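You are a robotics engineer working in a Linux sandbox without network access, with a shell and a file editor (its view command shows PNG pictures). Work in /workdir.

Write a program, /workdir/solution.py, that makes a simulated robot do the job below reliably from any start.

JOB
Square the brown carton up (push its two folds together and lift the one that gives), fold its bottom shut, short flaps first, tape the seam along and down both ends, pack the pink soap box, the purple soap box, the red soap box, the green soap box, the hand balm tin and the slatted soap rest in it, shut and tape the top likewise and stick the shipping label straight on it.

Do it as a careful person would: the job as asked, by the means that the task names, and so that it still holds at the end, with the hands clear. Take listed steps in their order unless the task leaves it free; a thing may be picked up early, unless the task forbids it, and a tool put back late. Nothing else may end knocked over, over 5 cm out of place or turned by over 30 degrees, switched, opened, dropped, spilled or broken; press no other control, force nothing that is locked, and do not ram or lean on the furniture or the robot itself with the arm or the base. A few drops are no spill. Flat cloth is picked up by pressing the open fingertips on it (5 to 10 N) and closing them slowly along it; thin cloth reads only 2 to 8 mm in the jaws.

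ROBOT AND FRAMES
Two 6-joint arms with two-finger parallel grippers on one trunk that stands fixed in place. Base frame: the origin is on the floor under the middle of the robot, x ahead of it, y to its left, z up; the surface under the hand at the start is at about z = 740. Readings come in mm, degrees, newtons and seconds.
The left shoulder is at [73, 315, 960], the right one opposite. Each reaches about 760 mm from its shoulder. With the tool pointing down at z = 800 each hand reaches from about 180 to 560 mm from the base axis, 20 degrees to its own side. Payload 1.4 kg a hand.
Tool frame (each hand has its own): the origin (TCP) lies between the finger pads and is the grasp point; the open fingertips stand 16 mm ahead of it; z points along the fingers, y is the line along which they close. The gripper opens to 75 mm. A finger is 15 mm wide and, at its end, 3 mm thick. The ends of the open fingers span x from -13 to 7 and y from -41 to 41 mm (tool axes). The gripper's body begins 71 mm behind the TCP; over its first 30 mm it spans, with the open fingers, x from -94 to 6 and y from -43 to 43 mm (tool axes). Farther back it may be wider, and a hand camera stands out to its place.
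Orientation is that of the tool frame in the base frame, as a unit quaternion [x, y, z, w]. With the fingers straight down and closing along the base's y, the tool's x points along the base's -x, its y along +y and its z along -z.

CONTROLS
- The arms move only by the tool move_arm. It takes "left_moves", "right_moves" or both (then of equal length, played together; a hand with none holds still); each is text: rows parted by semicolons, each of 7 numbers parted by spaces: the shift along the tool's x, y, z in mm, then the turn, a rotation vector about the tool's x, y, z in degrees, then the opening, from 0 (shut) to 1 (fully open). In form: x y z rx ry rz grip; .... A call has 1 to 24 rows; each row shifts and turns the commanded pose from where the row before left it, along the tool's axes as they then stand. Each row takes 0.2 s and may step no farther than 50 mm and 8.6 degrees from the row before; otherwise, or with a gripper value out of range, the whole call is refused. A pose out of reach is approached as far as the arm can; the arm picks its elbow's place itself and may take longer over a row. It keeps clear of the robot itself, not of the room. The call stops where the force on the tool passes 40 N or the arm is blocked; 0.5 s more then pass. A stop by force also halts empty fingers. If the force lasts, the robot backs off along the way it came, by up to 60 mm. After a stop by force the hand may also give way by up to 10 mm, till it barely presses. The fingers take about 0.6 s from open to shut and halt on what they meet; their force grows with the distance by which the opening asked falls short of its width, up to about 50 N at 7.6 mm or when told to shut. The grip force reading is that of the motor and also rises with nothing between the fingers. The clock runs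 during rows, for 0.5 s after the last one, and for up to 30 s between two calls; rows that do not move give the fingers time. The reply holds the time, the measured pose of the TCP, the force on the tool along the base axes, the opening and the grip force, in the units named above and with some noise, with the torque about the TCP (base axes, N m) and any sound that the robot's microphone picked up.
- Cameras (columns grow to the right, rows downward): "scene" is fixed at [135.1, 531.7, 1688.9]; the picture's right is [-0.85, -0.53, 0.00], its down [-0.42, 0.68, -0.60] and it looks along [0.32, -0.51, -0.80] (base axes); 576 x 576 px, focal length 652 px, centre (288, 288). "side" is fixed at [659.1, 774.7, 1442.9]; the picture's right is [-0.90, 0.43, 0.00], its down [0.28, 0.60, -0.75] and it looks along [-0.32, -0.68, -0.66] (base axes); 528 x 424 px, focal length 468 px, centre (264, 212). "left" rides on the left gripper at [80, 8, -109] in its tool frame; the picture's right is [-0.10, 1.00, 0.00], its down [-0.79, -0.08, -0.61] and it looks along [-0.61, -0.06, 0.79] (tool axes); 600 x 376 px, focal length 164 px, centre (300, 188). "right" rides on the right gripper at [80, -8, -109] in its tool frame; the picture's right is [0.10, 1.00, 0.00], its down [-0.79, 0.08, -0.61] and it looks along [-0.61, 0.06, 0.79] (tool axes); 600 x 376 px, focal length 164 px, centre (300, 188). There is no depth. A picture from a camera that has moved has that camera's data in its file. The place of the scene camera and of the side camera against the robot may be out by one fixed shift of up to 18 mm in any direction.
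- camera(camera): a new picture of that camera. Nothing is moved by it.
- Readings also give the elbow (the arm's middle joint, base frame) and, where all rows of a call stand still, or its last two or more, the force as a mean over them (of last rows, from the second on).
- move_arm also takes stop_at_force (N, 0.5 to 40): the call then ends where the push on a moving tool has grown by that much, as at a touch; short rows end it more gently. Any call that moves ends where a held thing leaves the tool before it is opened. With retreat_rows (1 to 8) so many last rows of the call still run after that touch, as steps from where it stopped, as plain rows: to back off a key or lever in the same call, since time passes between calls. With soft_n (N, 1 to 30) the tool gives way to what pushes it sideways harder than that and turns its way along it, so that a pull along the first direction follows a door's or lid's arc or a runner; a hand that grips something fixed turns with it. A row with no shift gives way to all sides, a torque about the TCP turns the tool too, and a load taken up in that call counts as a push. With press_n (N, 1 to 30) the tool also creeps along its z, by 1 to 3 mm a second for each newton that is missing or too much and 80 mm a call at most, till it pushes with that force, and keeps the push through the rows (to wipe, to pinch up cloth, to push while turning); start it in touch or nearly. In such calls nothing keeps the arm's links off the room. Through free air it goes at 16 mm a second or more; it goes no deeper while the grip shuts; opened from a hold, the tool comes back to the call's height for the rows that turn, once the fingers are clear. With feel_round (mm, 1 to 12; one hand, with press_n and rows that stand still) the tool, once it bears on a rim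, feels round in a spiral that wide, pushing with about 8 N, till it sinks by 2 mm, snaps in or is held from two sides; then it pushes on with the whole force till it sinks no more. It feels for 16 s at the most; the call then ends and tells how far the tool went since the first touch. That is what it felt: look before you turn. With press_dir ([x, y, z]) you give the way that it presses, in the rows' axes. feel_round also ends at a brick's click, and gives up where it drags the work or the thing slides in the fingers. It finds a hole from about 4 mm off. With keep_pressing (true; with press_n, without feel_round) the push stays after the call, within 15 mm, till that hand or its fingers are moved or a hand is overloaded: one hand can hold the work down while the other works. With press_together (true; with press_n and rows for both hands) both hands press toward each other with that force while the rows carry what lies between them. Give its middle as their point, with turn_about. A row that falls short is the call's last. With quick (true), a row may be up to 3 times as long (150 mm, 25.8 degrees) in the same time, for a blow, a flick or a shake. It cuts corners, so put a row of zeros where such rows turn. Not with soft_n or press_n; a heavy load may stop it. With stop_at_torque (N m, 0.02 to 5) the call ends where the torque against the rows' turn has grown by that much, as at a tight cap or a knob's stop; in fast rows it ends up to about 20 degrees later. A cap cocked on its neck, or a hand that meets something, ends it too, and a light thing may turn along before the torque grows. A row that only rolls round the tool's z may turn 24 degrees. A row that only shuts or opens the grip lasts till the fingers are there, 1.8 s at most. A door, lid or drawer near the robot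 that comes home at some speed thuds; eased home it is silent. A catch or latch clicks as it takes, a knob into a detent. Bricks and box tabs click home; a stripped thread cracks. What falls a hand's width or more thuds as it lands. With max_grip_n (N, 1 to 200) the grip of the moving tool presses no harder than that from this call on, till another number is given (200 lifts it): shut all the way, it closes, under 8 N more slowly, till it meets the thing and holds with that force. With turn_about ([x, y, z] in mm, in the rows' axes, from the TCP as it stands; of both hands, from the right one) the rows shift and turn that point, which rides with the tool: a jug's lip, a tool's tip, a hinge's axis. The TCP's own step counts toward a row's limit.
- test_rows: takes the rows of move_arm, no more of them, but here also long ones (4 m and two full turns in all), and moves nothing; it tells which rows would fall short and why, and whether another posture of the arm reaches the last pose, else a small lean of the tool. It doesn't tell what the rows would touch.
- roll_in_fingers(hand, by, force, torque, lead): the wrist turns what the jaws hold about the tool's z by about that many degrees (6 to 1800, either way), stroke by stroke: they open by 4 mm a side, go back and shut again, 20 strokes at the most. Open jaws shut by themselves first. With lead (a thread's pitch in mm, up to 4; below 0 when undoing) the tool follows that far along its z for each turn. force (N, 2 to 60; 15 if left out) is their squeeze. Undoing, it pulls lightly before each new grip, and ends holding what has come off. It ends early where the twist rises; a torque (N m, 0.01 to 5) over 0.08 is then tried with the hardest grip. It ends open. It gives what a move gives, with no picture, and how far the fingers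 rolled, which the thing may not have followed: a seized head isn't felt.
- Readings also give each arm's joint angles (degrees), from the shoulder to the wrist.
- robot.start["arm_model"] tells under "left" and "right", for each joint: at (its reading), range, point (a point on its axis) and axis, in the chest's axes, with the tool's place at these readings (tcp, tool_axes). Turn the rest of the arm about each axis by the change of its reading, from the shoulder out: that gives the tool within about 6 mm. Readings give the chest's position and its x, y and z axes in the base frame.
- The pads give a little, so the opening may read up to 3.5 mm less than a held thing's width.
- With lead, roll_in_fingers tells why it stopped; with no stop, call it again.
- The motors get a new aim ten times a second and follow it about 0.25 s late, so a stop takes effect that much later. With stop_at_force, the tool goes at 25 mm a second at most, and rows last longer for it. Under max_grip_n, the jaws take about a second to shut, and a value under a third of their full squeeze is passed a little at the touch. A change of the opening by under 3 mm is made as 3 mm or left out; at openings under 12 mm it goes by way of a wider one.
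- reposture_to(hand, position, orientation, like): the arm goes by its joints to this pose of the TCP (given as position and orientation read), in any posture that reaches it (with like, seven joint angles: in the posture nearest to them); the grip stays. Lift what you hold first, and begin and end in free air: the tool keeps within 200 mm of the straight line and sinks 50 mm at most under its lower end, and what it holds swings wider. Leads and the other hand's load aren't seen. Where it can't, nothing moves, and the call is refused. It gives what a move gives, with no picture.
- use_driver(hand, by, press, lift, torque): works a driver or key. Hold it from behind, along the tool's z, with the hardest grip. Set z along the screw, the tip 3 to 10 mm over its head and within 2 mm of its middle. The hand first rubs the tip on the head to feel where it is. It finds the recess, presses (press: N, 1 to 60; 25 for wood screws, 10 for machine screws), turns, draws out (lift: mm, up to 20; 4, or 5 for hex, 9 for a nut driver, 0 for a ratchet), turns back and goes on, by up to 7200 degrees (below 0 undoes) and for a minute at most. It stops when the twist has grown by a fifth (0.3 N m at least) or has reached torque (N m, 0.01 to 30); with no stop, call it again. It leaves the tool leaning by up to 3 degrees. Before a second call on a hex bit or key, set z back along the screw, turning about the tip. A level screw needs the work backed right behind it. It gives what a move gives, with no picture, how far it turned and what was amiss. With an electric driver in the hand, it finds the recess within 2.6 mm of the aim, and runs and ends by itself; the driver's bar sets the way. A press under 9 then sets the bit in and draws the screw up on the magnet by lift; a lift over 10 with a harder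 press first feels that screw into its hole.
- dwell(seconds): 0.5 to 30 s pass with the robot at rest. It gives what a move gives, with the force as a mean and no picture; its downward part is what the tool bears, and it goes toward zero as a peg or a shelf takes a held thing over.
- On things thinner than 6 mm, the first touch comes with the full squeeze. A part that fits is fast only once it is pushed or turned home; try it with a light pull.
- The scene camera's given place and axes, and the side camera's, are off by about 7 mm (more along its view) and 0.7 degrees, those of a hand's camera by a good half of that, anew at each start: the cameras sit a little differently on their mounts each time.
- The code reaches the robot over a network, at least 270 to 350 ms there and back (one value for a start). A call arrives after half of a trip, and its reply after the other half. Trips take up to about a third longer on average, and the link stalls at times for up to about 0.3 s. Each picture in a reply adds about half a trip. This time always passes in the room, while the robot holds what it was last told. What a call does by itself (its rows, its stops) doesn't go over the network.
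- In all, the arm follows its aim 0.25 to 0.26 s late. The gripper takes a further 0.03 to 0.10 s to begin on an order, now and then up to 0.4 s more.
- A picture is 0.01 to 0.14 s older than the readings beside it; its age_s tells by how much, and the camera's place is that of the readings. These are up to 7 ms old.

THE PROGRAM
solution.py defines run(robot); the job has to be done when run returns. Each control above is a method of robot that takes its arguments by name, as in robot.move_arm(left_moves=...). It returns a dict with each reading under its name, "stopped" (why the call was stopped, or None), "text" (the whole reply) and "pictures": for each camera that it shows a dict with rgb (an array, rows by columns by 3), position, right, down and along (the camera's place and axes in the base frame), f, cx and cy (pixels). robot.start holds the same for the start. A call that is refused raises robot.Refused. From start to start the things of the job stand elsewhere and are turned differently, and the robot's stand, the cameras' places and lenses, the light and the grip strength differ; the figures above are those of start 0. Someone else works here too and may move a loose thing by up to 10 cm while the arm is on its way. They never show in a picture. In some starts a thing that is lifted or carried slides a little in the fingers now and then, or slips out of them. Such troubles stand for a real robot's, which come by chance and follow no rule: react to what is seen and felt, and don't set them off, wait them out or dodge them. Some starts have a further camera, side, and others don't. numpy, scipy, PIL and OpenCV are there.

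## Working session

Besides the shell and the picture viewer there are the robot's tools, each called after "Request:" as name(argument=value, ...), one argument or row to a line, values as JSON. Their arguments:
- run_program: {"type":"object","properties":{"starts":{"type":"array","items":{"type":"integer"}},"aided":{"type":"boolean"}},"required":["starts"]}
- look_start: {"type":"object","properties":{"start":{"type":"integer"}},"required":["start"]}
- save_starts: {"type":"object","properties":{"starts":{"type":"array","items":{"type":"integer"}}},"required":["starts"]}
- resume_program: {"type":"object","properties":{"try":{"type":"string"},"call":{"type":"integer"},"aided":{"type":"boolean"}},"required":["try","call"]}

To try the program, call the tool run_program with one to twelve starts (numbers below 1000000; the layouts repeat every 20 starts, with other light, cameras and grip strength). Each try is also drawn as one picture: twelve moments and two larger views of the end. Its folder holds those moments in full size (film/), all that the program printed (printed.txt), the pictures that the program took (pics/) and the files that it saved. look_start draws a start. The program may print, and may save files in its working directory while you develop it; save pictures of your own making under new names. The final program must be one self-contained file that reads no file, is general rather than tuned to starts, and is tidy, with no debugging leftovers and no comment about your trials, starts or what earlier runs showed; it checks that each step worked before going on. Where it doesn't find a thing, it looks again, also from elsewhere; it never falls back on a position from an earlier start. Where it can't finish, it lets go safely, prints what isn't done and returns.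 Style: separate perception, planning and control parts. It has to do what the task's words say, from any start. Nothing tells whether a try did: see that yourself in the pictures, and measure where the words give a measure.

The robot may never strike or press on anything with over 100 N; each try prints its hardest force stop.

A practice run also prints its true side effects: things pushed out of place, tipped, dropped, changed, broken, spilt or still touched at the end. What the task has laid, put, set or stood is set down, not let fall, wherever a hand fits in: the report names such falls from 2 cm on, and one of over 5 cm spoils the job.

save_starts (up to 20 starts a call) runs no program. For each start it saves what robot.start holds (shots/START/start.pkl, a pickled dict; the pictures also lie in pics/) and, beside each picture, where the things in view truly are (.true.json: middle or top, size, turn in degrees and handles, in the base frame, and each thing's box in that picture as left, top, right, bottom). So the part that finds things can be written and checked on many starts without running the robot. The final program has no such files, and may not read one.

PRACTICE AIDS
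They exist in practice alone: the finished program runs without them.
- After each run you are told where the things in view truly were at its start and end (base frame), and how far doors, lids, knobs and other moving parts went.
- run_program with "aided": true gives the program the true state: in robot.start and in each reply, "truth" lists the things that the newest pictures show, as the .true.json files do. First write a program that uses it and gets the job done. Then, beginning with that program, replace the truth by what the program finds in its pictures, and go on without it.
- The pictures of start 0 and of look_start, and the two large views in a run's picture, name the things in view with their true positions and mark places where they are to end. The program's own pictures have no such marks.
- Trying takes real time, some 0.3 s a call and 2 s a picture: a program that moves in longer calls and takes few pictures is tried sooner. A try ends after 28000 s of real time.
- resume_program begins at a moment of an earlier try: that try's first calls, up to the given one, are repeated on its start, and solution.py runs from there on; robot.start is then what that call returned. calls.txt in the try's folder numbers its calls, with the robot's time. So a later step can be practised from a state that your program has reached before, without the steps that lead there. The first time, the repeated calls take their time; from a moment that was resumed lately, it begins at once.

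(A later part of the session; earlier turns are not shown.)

```bash
cd /workdir && ls && ls src && wc -l src/*
```

```text
__pycache__
base.py
dev
dr
dry.py
exp.py
exp0.py
kin.py
lg
lib1.py
mk
old
pics
rs
runs
sh
shots
solution.py
src
start0
tmp
tools.py
a_geometry.py
b_arm.py
c_things.py
d_vision.py
e_find.py
f_plan.py
g_poses.py
h_arms.py
i_cell.py
j_steps.py
k_steps.py
m_run.py
y_dev.py
   106 src/a_geometry.py
   155 src/b_arm.py
   226 src/c_things.py
   270 src/d_vision.py
   165 src/e_find.py
    54 src/f_plan.py
   423 src/g_poses.py
   117 src/h_arms.py
   165 src/i_cell.py
   320 src/j_steps.py
   392 src/k_steps.py
    92 src/m_run.py
   122 src/y_dev.py
  2607 total
```

Request:
resume_program(
  try="084_start76",
  call=256,
  aided=true,
)

```text
start 76: the program ran to its end; ended at 598 s after 54 calls; force stops 0; side effects: none; picture: runs/086_start76/film.png
truly, at the start (base frame, mm): brown carton middle [315.0, 25.0, 742.0], turned -93.0 degrees; pink soap box middle [281.0, 357.0, 766.0], turned -102.0 degrees; brown carton inside top [271.0, 27.0, 823.0], turned -93.0 degrees; purple soap box middle [258.0, 270.0, 766.0], turned -104.0 degrees; red soap box middle [390.0, 328.0, 766.0], turned -106.0 degrees; green soap box middle [367.0, 241.0, 766.0], turned -108.0 degrees; hand balm tin middle [487.0, 304.0, 763.0], turned -105.0 degrees; slatted soap rest middle [478.0, 211.0, 760.0], turned -15.0 degrees; shipping label middle [374.0, -492.0, 826.0], turned -97.0 degrees; brown carton front bottom flap middle [224.0, 29.0, 742.0], turned to 0.0 degrees (shut 90.0, open 0.0); order board middle [378.0, 284.0, 745.0], turned -105.0 degrees; brown carton left bottom flap middle [229.0, 59.0, 748.0], turned to 0.0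 degrees (shut 90.0, open 0.0); brown carton left wall middle [317.0, 55.0, 748.0], turned to 2.0 degrees (shut 90.0, open 0.0); brown carton back bottom flap middle [216.0, -131.0, 751.0], turned to 0.0 degrees (shut 90.0, open 0.0); brown carton back wall middle [307.0, -135.0, 751.0], turned to 178.0 degrees (shut 90.0, open 0.0); brown carton left top flap middle [404.0, 50.0, 748.0], turned to 0.0 degrees (shut 90.0, open 0.0)
truly, at the end (base frame, mm): brown carton middle [292.0, 58.0, 792.0], turned 60.0 degrees; pink soap box middle [281.0, 357.0, 766.0], turned -102.0 degrees; brown carton inside top [363.0, 16.0, 748.0], turned 60.0 degrees; purple soap box middle [258.0, 270.0, 766.0], turned -104.0 degrees; red soap box middle [390.0, 328.0, 766.0], turned -106.0 degrees; green soap box middle [367.0, 241.0, 766.0], turned -108.0 degrees; hand balm tin middle [487.0, 304.0, 763.0], turned -105.0 degrees; slatted soap rest middle [478.0, 211.0, 760.0], turned -15.0 degrees; shipping label middle [374.0, -492.0, 826.0], turned -97.0 degrees; brown carton front top flap middle [293.0, 58.0, 884.0], turned to 0.2 degrees (shut 90.0, open 0.0); brown carton left top flap middle [308.0, -77.0, 880.0], turned to 1.1 degrees (shut 90.0, open 0.0); brown carton right top flap middle [421.0, 115.0, 880.0], turned to 1.3 degrees (shut 90.0, open 0.0); brown carton back top flap middle [436.0, -20.0, 884.0], turned to 0.6 degrees (shut 90.0, open 0.0); brown carton left wall middle [308.0, -78.0, 792.0], turned to 87.6 degrees (shut 90.0, open 0.0); brown carton right wall middle [421.0, 115.0, 792.0], turned to 87.6 degrees (shut 90.0, open 0.0); brown carton back wall middle [437.0, -20.0, 792.0], turned to 92.4 degrees (shut 90.0, open 0.0)
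truly, parts that move: brown carton front bottom flap turns from 90 (shut) to 0 (open) degrees: 0 at the start, -1.7 to 90.3 on the way, 90.2 at the end; brown carton left bottom flap turns from 90 (shut) to 0 (open) degrees: 0 at the start, 0 to 153.3 on the way, 90.6 at the end; brown carton left wall turns from 90 (shut) to 0 (open) degrees: 2 at the start, 2 to 135 on the way, 87.6 at the end; brown carton back bottom flap turns from 90 (shut) to 0 (open) degrees: 0 at the start, -14.3 to 90.4 on the way, 90.3 at the end; brown carton back wall turns from 90 (shut) to 0 (open) degrees: 178 at the start, 45 to 178 on the way, 92.4 at the end; brown carton left top flap turns from 90 (shut) to 0 (open) degrees: 0 at the start, 0 to 4.2 on the way, 1.1 at the end; brown carton front top flap turns from 90 (shut) to 0 (open) degrees: 0 at the start, -0.4 to 1.4 on the way, 0.2 at the end; brown carton back top flap turns from 90 (shut) to 0 (open) degrees: 0 at the start, -0.4 to 2 on the way, 0.6 at the end
```

```bash
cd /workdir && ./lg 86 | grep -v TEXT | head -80
```

```text
#### 086_start76
== 9 turn_on_end [256] t=502.0 real 0
 turning place (432,-15,68.0)
 standing (406,-89,65.8) flaps [89 92 89 85] sh 87.9 sure 0.82
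 [260] TRUE (406,-88,64.0) z131 up[-57 -0 0.1] flaps 90 90 ? 91 shear 87.6
 clamped [82.5 1.8 -2.9] [-83 5.6 -0.2]
 [264] TRUE clamped (407,-89,63.9) z132 up[-57 0.2 0.1] flaps 90 90 ? 91 shear 87.6
 turned [82 18.6 6.6] [-82.5 19.6 9.8]
 [266] TRUE turned (430,-11,68.2) z130 up[-8.3 56.4 -0.2] shear 87.6
 standing OnEnd (436,-11,66.3) flaps [-0 10 -1 1] sh 91.8 sure 0.87
 standing (425,-57,52.9) flaps [89 94 89 80] sh 87.8 sure 0.25
 [274] TRUE (437,-13,65.9) z114 up[-0 57 1.1] shear 87.6
== 10 turn_top_up [275] t=534.3 real 34
 turning place (395,0,68.0)
 standing OnEnd (436,-13,66.2) flaps [1 1 0 -1] sh 92.6 sure 0.85
 [279] TRUE (437,-13,66.1) z113 up[0 57 0.9] shear 87.6
 clamped [82.8 3 -3.5] [-82 5.9 1.2]
 [283] TRUE clamped (438,-12,66.8) z114 up[-0 57 0.3] shear 87.6
 turned [81.8 19.5 11.5] [-82.9 20.2 13.4]
 [285] TRUE turned (389,6,67.7) z71 up[56.3 8.7 2.5] flaps 1 1 1 ? shear None
 standing (395,1,67.0) flaps [2 0 1 1] sh 92.7 sure 0.81
 standing OnEnd (415,-11,69.2) flaps [5 8 16 -5] sh 91.3 sure 0.40
 [293] TRUE (396,1,67.3) z52 up[57 0 0.2] flaps 1 1 1 1 shear None
== 11 move_to_fold [294] t=568.5 real 71
 folding place (360,15,-30.0)
 standing (396,1,67.1) flaps [1 0 -0 1] sh 92.5 sure 0.91
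 [297] TRUE (397,1,67.1) z53 up[57 0.2 0.2] flaps 1 1 1 1 shear None
 [302] TRUE carried (364,18,-29.7) z53 up[57 0.4 0.1] flaps 0 1 1 1 shear None
 standing (364,19,-29.9) flaps [-0 0 -2 2] sh 92.8 sure 0.87
 [309] TRUE (365,19,-29.6) z52 up[57 0 0] flaps 0 1 1 1 shear 87.6
== END [310] t=598.0 real 103
```

```bash
cd /workdir && cat src/k_steps.py
```

```text
def take_gun(cell, hold):
    arms, cell.sought = cell.arms, "gun"
    near = (cell.room.poses["gun"] @ hold).shifted(50 * Z)
    cell.travel("right", near.shifted(60 * Z), 65)
    cell.confirm("gun", cell.finder("gun"), ["right"])
    gun = cell.room.poses["gun"]
    lower_fingers(arms, "right", gun @ hold, 45)
    cell.pinch("right", "gun's handle", HANDLE_WIDTH - 4.5, HANDLE_WIDTH + 2)
    hold = Pose(gun.inv().apply(arms.pose("right").p) * (1, 0, 1), hold.R)
    cell.hold("right", "gun", hold)
    arms.go("right", [with_gun(gun.shifted(up * Z), hold) for up in (0, 30, 110)], step=22)


def lower_fingers(arms, hand, grasp, height, look=lambda: None):
    """Lowers open fingers round a thing, making up for what the soft arm misses just above it.
    look may give a better grasp from there."""
    arms.go(hand, grasp.shifted(height * Z), step=20)
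    miss = grasp.p + height * Z - arms.pose(hand).p
    grasp = (look() or grasp).shifted(miss)
    arms.go(hand, [grasp.shifted(height * Z), grasp], stop_at_force=10)
    if arms.pose(hand).p[2] > grasp.p[2] - miss[2] + 7:
        raise Trouble("the fingers came down on something")


def bring_gun(cell, gun):
    cell.travel("right", gun @ cell.holds["right"][1])


def lay_gun(cell, gun):
    arms, (_, hold) = cell.arms, cell.holds["right"]
    bring_gun(cell, gun.shifted(110 * Z))
    arms.go("right", with_gun(gun.shifted(15 * Z), hold), step=25)
    arms.go("right", [with_gun(gun, hold), gun @ hold], step=7)
    cell.release("right", 65, gun)
    arms.go("right", (gun @ hold).shifted(110 * Z))
    cell.confirm("gun", cell.finder("gun"), ["right"])


def fetch_gun(cell):
    """Lays the gun crosswise on its board, where the hand can take it head down."""
    place, ease = cell.plan.regrasp_place()
    log("   regrasp at", fp(place), f"{ease:.2f}")  #DEV
    take_gun(cell, CARRY_HOLD)
    lay_gun(cell, place)


def return_gun(cell):
    if apart(cell.room.poses["gun"], cell.gun_home) > 25:
        take_gun(cell, CARRY_HOLD)
        lay_gun(cell, cell.gun_home)


TAIL = 43.0  # how far the tape goes down each end


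class Roller:
    """Leads the gun's roller over the carton, and steers it back whenever it has left the seam.
    A point of its way is (y, height over the top, tilt, push along the seam, push upward)."""

    def __init__(self, cell):
        self.cell, self.aside, self.higher = cell, 0.0, 0.0

    def run(self, *way, step=8.0):
        """Gives the y and the height that the roller has got to."""
        arms, carton, (_, hold) = self.cell.arms, self.cell.carton, self.cell.holds["right"]
        arms.go("right", [with_gun(gun_on(carton, y, height + self.higher, tilt, self.aside), hold,
                                   carton.place.R @ (0, ahead, up)) for y, height, tilt, ahead, up in way], step=step, turn=4)
        astray, y, height = (carton.place.inv() @ arms.pose("right") @ hold.inv()).apply(ROLLER)
        self.aside = float(np.clip(self.aside - 0.7 * astray, -15, 15))
        log_gun(self.cell, np.array(way[-1]))  #DEV
        return y, height - carton.top

    def hover(self, y, height):
        self.higher += height - self.run((y, height, 0, 0, 0), step=20)[1]

    def urge(self, point, nudge, arrived):
        """Runs to the point, and on by nudges (y, height) till the roller, which trails far behind, has arrived."""
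        for count in range(5):
            if arrived(*self.run(vec(*point) + count * vec(*nudge, 0, 0, 0))):
                return
        raise Trouble("the roller is stuck")


def hold_flaps_shut(cell):
    carton = cell.carton
    cell.travel("left", astride_seam(carton, 90), 72)
    cell.arms.go("left", [astride_seam(carton, *press) for press in ((50, 0), (25, 10), (0, 18))], step=10)
    cell.arms.go("left", astride_seam(carton, 0, 24), 35)
    log("   holds at", carton.place.inv().apply(cell.arms.pose("left")(7, 0, FINGERTIP)) - carton.top * Z); truth(cell, "shut")  #DEV


def start_tape(arms, roller):
    """Presses the tape's end on the wall and rolls upward, till the tape is heard coming off the roll."""
    for push in (6.5, 8.5, 10.5):
        roller.hover(-150, -TAIL)
        roller.run((-150, -TAIL, 0, 0, 0), (-129, -TAIL, 0, 0, 0), (-129, -TAIL, 0, push, 0))
        arms.heard.clear()
        roller.run((-129, -23, 0, push - 0.5, 2), (-129, -15, 0, 5, 2), step=6)
        if arms.heard[-1:] == ["rip"]:
            return
        roller.run((-150, -15, 0, 0, 0))
    raise Trouble("the tape doesn't stick")


def tape_over_top(cell, roller):
    """Round the first edge and along the seam. The left hand makes way once the tape holds the flaps."""
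    arms, carton = cell.arms, cell.carton
    roller.run((-129, -3, 0, 2.5, 2), (-128, 8, 0, 1.2, 2))
    roller.urge((-125, 18, 0, 1, 2), (0, 6), lambda y, height: height > 13)
    roller.urge((-104, 15, 0, 1.5, -3), (8, 1), lambda y, height: y > -108)
    roller.run((-90, 14, 0, 1.5, -8), (-65, 14, 1, 1.5, -8), step=10)
    roller.urge((-34, 14, 3, 1.5, -8), (8, 0), lambda y, height: y > -45)
    arms.go("left", [astride_seam(carton, 0), astride_seam(carton, 30)], step=15)
    arms.go("left", beside_seam(carton, 30), 0)
    arms.go("left", [beside_seam(carton, 0), beside_seam(carton, 0, 22)], step=10)
    for y, tilt in ((5, 17), (45, 30), (90, 42)):
        roller.run((y, 14, tilt, 1.5, -8), step=12)


def tape_down_end(arms, roller):
    """Round the last edge and down the wall, with the gun tilted so far that its blade stays clear."""
    roller.urge((122, 13, 43, 1.5, -3), (7, 0), lambda y, height: y > 127 or height < 3)
    if roller.run((126, -6, 45, 0, -2), (118, -18, 49, -3, -2))[1] > -5:
        raise Trouble("the roller is stuck")
    unrolled = len(arms.heard)
    roller.urge((115, -TAIL, 50, -5, -1.5), (0, -4), lambda y, height: height < 4 - TAIL)
    if "snap" in arms.heard or "rip" not in arms.heard[unrolled:]:
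        raise Trouble("the tape didn't go on in one strip")


def cut_tape(arms, roller):
    """Tips the gun back till its blade meets the wall, and takes it away."""
    for tilt, push in ((36, 4), (29, 5), (22, 6)):
        if "snap" not in arms.heard:
            roller.run((115, -TAIL - 2, tilt, -push, 0))
    roller.run((150, -TAIL, 25, 0, 0), step=25)


def sight_gun(cell):
    """Holds the gun up at the start of the seam, and sees with the other hand how it sits in the fingers."""
    arms, (_, hold) = cell.arms, cell.holds["right"]
    for _ in range(2):
        gun = gun_on(cell.carton, -160, 50, 0)
        bring_gun(cell, gun)
        cell.travel("left", cell.plan.look_pose("left", gun(170, 0, 0), 290, 15, cell.balls("right"),
                                                80 - cell.carton.place.yaw, 75), 0)
        (view,) = cell.confirm("carton", cell.note_standing, ["left"])
        seen, sure = find_held_gun(view, arms.pose("right") @ hold.inv(), hold.p, cell.carton)
        log_gun(cell, f"seen {cell.carton.place.shifted(Z * cell.carton.top).inv().apply(seen.apply(ROLLER))} sure {sure:.2f}")  #DEV
        if sure < FAIRLY_SURE:
            raise Trouble("the gun can't be made out in the fingers")
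        hold = seen.inv() @ arms.pose("right")
        cell.hold("right", "gun", hold)
        if apart(seen, gun) < 30:
            return


def run_tape(cell):
    arms, roller = cell.arms, Roller(cell)
    take_gun(cell, TAPING_HOLD)
    sight_gun(cell)
    hold_flaps_shut(cell)
    start_tape(arms, roller)
    arms.heard.clear()
    tape_over_top(cell, roller)
    tape_down_end(arms, roller)
    cut_tape(arms, roller)
    cell.carton.taped = True
    arms.go("left", [beside_seam(cell.carton, 0), beside_seam(cell.carton, 45)], step=25)
    cell.set_standing(cell.carton.at(flaps=SHUT))
    cell.park("left")
    lay_gun(cell, cell.room.poses["gun"])


def tape_seam(cell):
    """Runs one strip of tape up one end, along the seam and down the other end, while the left hand holds the flaps."""
    if not cell.carton.taped:
        run_tape(cell)
    views = cell.look_at_carton()
    log("   tape", np.round(tape_contrast(views, cell.carton) * 100))  #DEV
    if min(cell.carton.flaps[:2]) < 72 or tape_contrast(views, cell.carton).min() < 0.15:
        cell.carton.taped = False
        raise Trouble("the tape doesn't cover the seam")


def roll_over(cell, turned):
    """Clamps the carton between two fingertips and rolls it a quarter turn, so that it stands like turned."""
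    def clamp(axes, gap=0.0, force=0.0, **pace):
        cell.arms.move({hand: [clamping(hand, axis, gap, force) for axis in axes] for hand in HANDS}, **pace)

    turned = turned.at(cell.plan.turning_place(cell.carton, turned))
    log("   turning place", fp(turned.place))  #DEV
    for hand in HANDS:
        cell.travel(hand, clamping(hand, quarter_turn(cell.carton, turned)[0].shifted(40 * Z), 50), 0)
    cell.confirm("carton", cell.note_standing, HANDS)
    way = quarter_turn(cell.carton, turned)
    unturned = cell.carton.at(turned.place @ Pose(Y * (70 - cell.carton.hangs_from[0])))
    cell.carton_may_be = [turned, unturned]
    clamp(way[:1], gap=20)
    for force in (0, 8):
        clamp(way[:1], force=force, step=10)
    log("   clamped", *[way[0].inv().apply(cell.arms.tip(hand)) for hand in HANDS]); truth(cell, "clamped")  #DEV
    clamp(way[1:-1], force=8, step=11)
    log("   turned", *[way[-1].inv().apply(cell.arms.tip(hand)) for hand in HANDS]); truth(cell, "turned")  #DEV
    clamp(way[-1:], force=8, step=6)
    for gap in (3, 25):
        clamp(way[-1:], gap, step=10)
    clamp([way[-1].shifted(40 * Z)], 50)
    cell.set_standing(turned)
    cell.look_at_carton(unturned)
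    if type(cell.carton) is not type(turned):
        raise Trouble("the carton didn't roll over")


def turn_on_end(cell):
    if cell.carton.on_flaps:
        roll_over(cell, CartonOnEnd(Pose()))


def turn_top_up(cell):
    if isinstance(cell.carton, CartonOnEnd):
        roll_over(cell, Carton(Pose(), on_flaps=False))


def move_to_fold(cell):
    goal = cell.plan.folding_place(cell.carton)
    log("   folding place", fp(goal))  #DEV
    carry(cell, goal)
    let_go_of_flap(cell, "left", near_flap_pinch(cell.carton, 0))
    cell.look_at_carton()


def find_goods(cell):
    board = cell.room.poses["goods board"]
    cell.park("right")
    views = [cell.look(board(x, 0, BOARD), ["left"], 250, 75)[0] for x in (-70, 70)]
    cell.room.remove("goods")
    for name in GOODS:
        cell.room.poses[name] = board.shifted(BOARD * Z)
        if not cell.finder(name)(views, 160):
            cell.look_for_thing(name)


def pick_up(cell, name, hold, grasp):
    arms, width, cell.sought = cell.arms, GOODS[name][1], name

    def look():
        cell.confirm(name, cell.finder(name), ["left"])
        return cell.room.poses[name] @ grasp

    cell.travel("left", (cell.room.poses[name] @ grasp).shifted(70 * Z), ITEM_OPENING)
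    lower_fingers(arms, "left", cell.room.poses[name] @ grasp, 34, look)
    cell.pinch("left", name, width - 5, width + 7, force=10)
    cell.hold("left", name, hold)
    arms.go("left", (cell.room.poses[name] @ grasp).shifted(60 * Z), step=20)


def put_down(cell, way, place):
    """Brings what the left hand holds down along way to place, and goes back up empty."""
    arms, (name, _) = cell.arms, cell.holds["left"]
    arms.go("left", way[1:-1], step=25)
    arms.go("left", way[-1], step=6)
    if arms.width("left") < GOODS[name][1] - 6:
        raise Trouble(f"the {name} slipped away")
    cell.release("left", GOODS[name][1] + 12, place)
    arms.go("left", way[-2::-1], step=30)


def put_aside(cell, place):
    way = [(place @ cell.holds["left"][1]).shifted(up * Z) for up in (70, 12, 0)]
    cell.travel("left", way[0])
    put_down(cell, way, place)


def take_for_packing(cell, name):
    """Picks one of the goods up. If it can't be taken as packing needs, it is first set down elsewhere."""
    hold, grasp, ease = cell.plan.pick(name)
    log("   pick", name, f"{ease:.2f}")  #DEV
    if ease < 0.25:
        hold, grasp, ease = cell.plan.pick(name, (-10, 0, 10, 20, PACKING_LEAN), (0, -9, 9, -18, 18))
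        if ease < -0.2:
            raise Trouble(f"the {name} is out of reach")
        pick_up(cell, name, hold, grasp)
        put_aside(cell, cell.plan.relay_place(name, hold))
        hold, grasp, _ = cell.plan.pick(name)
    pick_up(cell, name, hold, grasp)


def pack(cell, name):
    """Sets one of the goods on the lower of two stacks in the carton, which the other hand's camera watches."""
    def way():
        return [in_carton(cell.carton, name, end, floor, above) for above in (*np.linspace(212 - floor, 12, 6), 1)]

    room = cell.room
    if not cell.carton.holds(room.poses[name].p):
        make_room(cell, packing_moves, move_to_fold)
        cell.travel("right", cell.plan.look_pose("right", cell.carton.place(0, 0, 80), 400, 35, cell.balls("left"), 80), 0)
        floor, end = min((room.floor_under(cell.carton.place(-3, end * STACK_AT, 0), name) - TABLE, end) for end in (-1, 1))
        take_for_packing(cell, name)
        cell.travel("left", way()[0])
        cell.confirm("carton", cell.note_standing, HANDS)
        put_down(cell, way(), cell.carton.place @ upright((-3, end * STACK_AT, floor), 90))
        if not cell.finder(name)([cell.view("left")], 30):
            cell.look_for_thing(name)
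        if not cell.carton.holds(room.poses[name].p):
            raise Trouble(f"the {name} isn't in the carton")
    cell.carton.contents[name] = cell.carton.place.inv() @ room.poses[name]


def packing(name):
    def step(cell):
        pack(cell, name)

    step.__name__ = "pack the " + name
    return step


def turn_to_label(cell):
    """Pushes the shut carton round, till the right hand can bring the label in along its seam."""
    arms, carton = cell.arms, cell.carton
    (yaw, *_), ease = cell.plan.labelling(carton)
    log("   label plan", yaw, _, f"{ease:.2f}")  #DEV
    for hand in HANDS:
        cell.travel(hand, beside_wall(carton, hand, 14, carton.top + 50), 0)
    cell.confirm("carton", cell.note_standing, HANDS)
    turned = [carton.at(upright(carton.place.p, part)) for part in np.linspace(carton.place.yaw, yaw, 7)]
    cell.carton_may_be = turned[3::3]
    arms.move({hand: beside_wall(carton, hand, 14, carton.top - 25) for hand in HANDS}, step=20)
    arms.move({hand: [beside_wall(each, hand, -4, carton.top - 25) for each in turned] for hand in HANDS}, step=12)
    arms.move({hand: [beside_wall(turned[-1], hand, 14, carton.top + up) for up in (-25, 40)] for hand in HANDS}, step=20)
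    cell.set_standing(turned[-1])
    cell.look_at_carton()


def peel_label(cell, tilt, skew):
    arms = cell.arms
    cell.look_for_thing("feeder")
    label = cell.room.poses["feeder"]
    cell.travel("right", label_pinch(label, tilt, skew, -30), 30)
    arms.approach("right", label_pinch(label, tilt, skew, -10), label_pinch(label, tilt, skew), step=10)
    cell.pinch("right", "label", -1, 2.5)
    cell.hold("right", "label", label_pinch(Pose(), tilt, skew))
    log_label(cell, "pinched", label)  #DEV
    arms.go("right", [label_pinch(label.shifted(up * Z), tilt, skew, depth) for up, depth in ((10, 3), (30, -27))], step=7)
    arms.go("right", label_pinch(label.shifted(90 * Z), tilt, skew, -47), step=20)


def lay_label(cell, side):
    """Brings the label over the carton, presses its far half on with the left fingers, and lets go of the near one."""
    arms, (_, hold) = cell.arms, cell.holds["right"]
    spot = label_spot(cell.carton, side)
    cell.travel("right", spot.shifted(80 * Z) @ hold)
    cell.travel("left", on_label(spot, 85, 0, 110), 0)
    cell.confirm("carton", cell.note_standing, HANDS)
    spot = label_spot(cell.carton, side)
    arms.go("right", [spot.shifted(up * Z) @ hold for up in (40, 7)], step=10)
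    log_label(cell, "down", spot)  #DEV
    arms.go("left", on_label(spot, 35, 0, 50))
    arms.go("left", [on_label(spot, 35, 0, 0), on_label(spot, 35, 0, 0, 8)], step=10)
    cell.release("right", 14, spot)
    holding_pose = arms.aim("right")
    arms.go("right", [holding_pose.shifted(spot.R @ away) for away in ((-15, 0, 3), (-40, 0, 10))], step=6)
    arms.go("right", holding_pose.shifted(spot.R @ (-90, 0, 50)), step=20)
    arms.go("left", [on_label(spot, 35, 0, 0), on_label(spot, 35, 0, 20)], step=15)


def press_label(cell):
    arms, spot = cell.arms, cell.room.poses["label"]
    for x in (0, -40):
        arms.go("left", [on_label(spot, x, 0, *press) for press in ((20, 0), (0, 0), (0, 8), (0, 0), (20, 0))], step=15)
    arms.go("left", on_label(spot, -40, 0, 70))
    log_label(cell, "end", spot)  #DEV


def stick_label(cell):
    if "label" not in cell.room.solids:
        if not cell.holds["right"] and cell.plan.labelling(cell.carton, [cell.carton.place.yaw])[1] < -0.2:
            turn_to_label(cell)
        (_, side, tilt, skew), _ = cell.plan.labelling(cell.carton, [cell.carton.place.yaw])
        if not cell.holds["right"]:
            peel_label(cell, tilt, skew)
        lay_label(cell, side)
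        press_label(cell)
    views = cell.look_at_carton()
    cell.park(*HANDS)
    if not cell.finder("label")(views, NEARBY) and not cell.finder("label")(views, 135):
        cell.room.remove("label")
        raise Trouble("the label isn't on the carton")
    if abs(wrap(cell.room.poses["label"].yaw - cell.carton.place.yaw, 90)) > 5:
        print("The label isn't straight.")
```

Request:
resume_program(
  try="084_start54",
  call=257,
  aided=true,
)

```text
start 54: the program ran to its end; ended at 632 s after 63 calls; force stops 0; side effects: none; picture: runs/087_start54/film.png
truly, at the start (base frame, mm): brown carton middle [303.0, 6.0, 742.0], turned -93.0 degrees; pink soap box middle [346.0, 417.0, 766.0], turned -175.0 degrees; brown carton inside top [258.0, 8.0, 823.0], turned -93.0 degrees; purple soap box middle [256.0, 414.0, 766.0], turned -177.0 degrees; red soap box middle [349.0, 304.0, 766.0], turned -179.0 degrees; green soap box middle [259.0, 301.0, 766.0], turned 179.0 degrees; hand balm tin middle [354.0, 204.0, 763.0], turned -178.0 degrees; slatted soap rest middle [262.0, 186.0, 760.0], turned -88.0 degrees; shipping label middle [373.0, -521.0, 826.0], turned -101.0 degrees; brown carton left wall middle [304.0, 36.0, 748.0], turned to 2.0 degrees (shut 90.0, open 0.0); brown carton left bottom flap middle [217.0, 40.0, 748.0], turned to 0.0 degrees (shut 90.0, open 0.0); brown carton front bottom flap middle [212.0, 11.0, 742.0], turned to 0.0 degrees (shut 90.0, open 0.0); brown carton left top flap middle [392.0, 31.0, 748.0], turned to 0.0 degrees (shut 90.0, open 0.0); brown carton front top flap middle [394.0, 1.0, 742.0], turned to 0.0 degrees (shut 90.0, open 0.0); brown carton back wall middle [294.0, -154.0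, 751.0], turned to 178.0 degrees (shut 90.0, open 0.0); brown carton back bottom flap middle [203.0, -149.0, 751.0], turned to 0.0 degrees (shut 90.0, open 0.0)
truly, at the end (base frame, mm): brown carton middle [385.0, -147.0, 871.0], turned -23.0 degrees; pink soap box middle [346.0, 417.0, 766.0], turned -175.0 degrees; brown carton inside top [417.0, -72.0, 916.0], turned -23.0 degrees; purple soap box middle [256.0, 414.0, 766.0], turned -177.0 degrees; red soap box middle [349.0, 304.0, 766.0], turned -179.0 degrees; green soap box middle [259.0, 301.0, 766.0], turned 179.0 degrees; hand balm tin middle [354.0, 204.0, 763.0], turned -178.0 degrees; slatted soap rest middle [262.0, 186.0, 760.0], turned -88.0 degrees; shipping label middle [373.0, -521.0, 826.0], turned -101.0 degrees; red tape gun middle [367.0, -354.0, 780.0], turned -8.0 degrees; packing tool board middle [350.0, -454.0, 745.0], turned -101.0 degrees; label feeder middle [398.0, -526.0, 788.0], turned -101.0 degrees; brown carton front top flap middle [385.0, -146.0, 780.0], turned to 1.6 degrees (shut 90.0, open 0.0); brown carton front bottom flap middle [401.0, -110.0, 922.0], turned to 90.3 degrees (shut 90.0, open 0.0); order board middle [304.0, 303.0, 745.0], turned -178.0 degrees; brown carton left bottom flap middle [354.0, -46.0, 917.0], turned to 91.5 degrees (shut 90.0, open 0.0)
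truly, parts that move: brown carton left wall turns from 90 (shut) to 0 (open) degrees: 2 at the start, 2 to 135 on the way, 87.6 at the end; brown carton left bottom flap turns from 90 (shut) to 0 (open) degrees: 0 at the start, 0 to 153.8 on the way, 91.5 at the end; brown carton front bottom flap turns from 90 (shut) to 0 (open) degrees: 0 at the start, -2.4 to 90.3 on the way, 90.3 at the end; brown carton left top flap turns from 90 (shut) to 0 (open) degrees: 0 at the start, 0 to 3.5 on the way, 1.1 at the end; brown carton front top flap turns from 90 (shut) to 0 (open) degrees: 0 at the start, 0 to 1.6 on the way, 1.6 at the end; brown carton back wall turns from 90 (shut) to 0 (open) degrees: 178 at the start, 45 to 178 on the way, 92.4 at the end; brown carton back bottom flap turns from 90 (shut) to 0 (open) degrees: 0 at the start, -13.8 to 90.4 on the way, 90.4 at the end; brown carton back top flap turns from 90 (shut) to 0 (open) degrees: 0 at the start, -0.3 to 3.5 on the way, 0.4 at the end
turn on end: the left hand can't reach that far
turn on end: the carton can't be found
turn on end: the carton can't be found
turn on end: the carton can't be found
```

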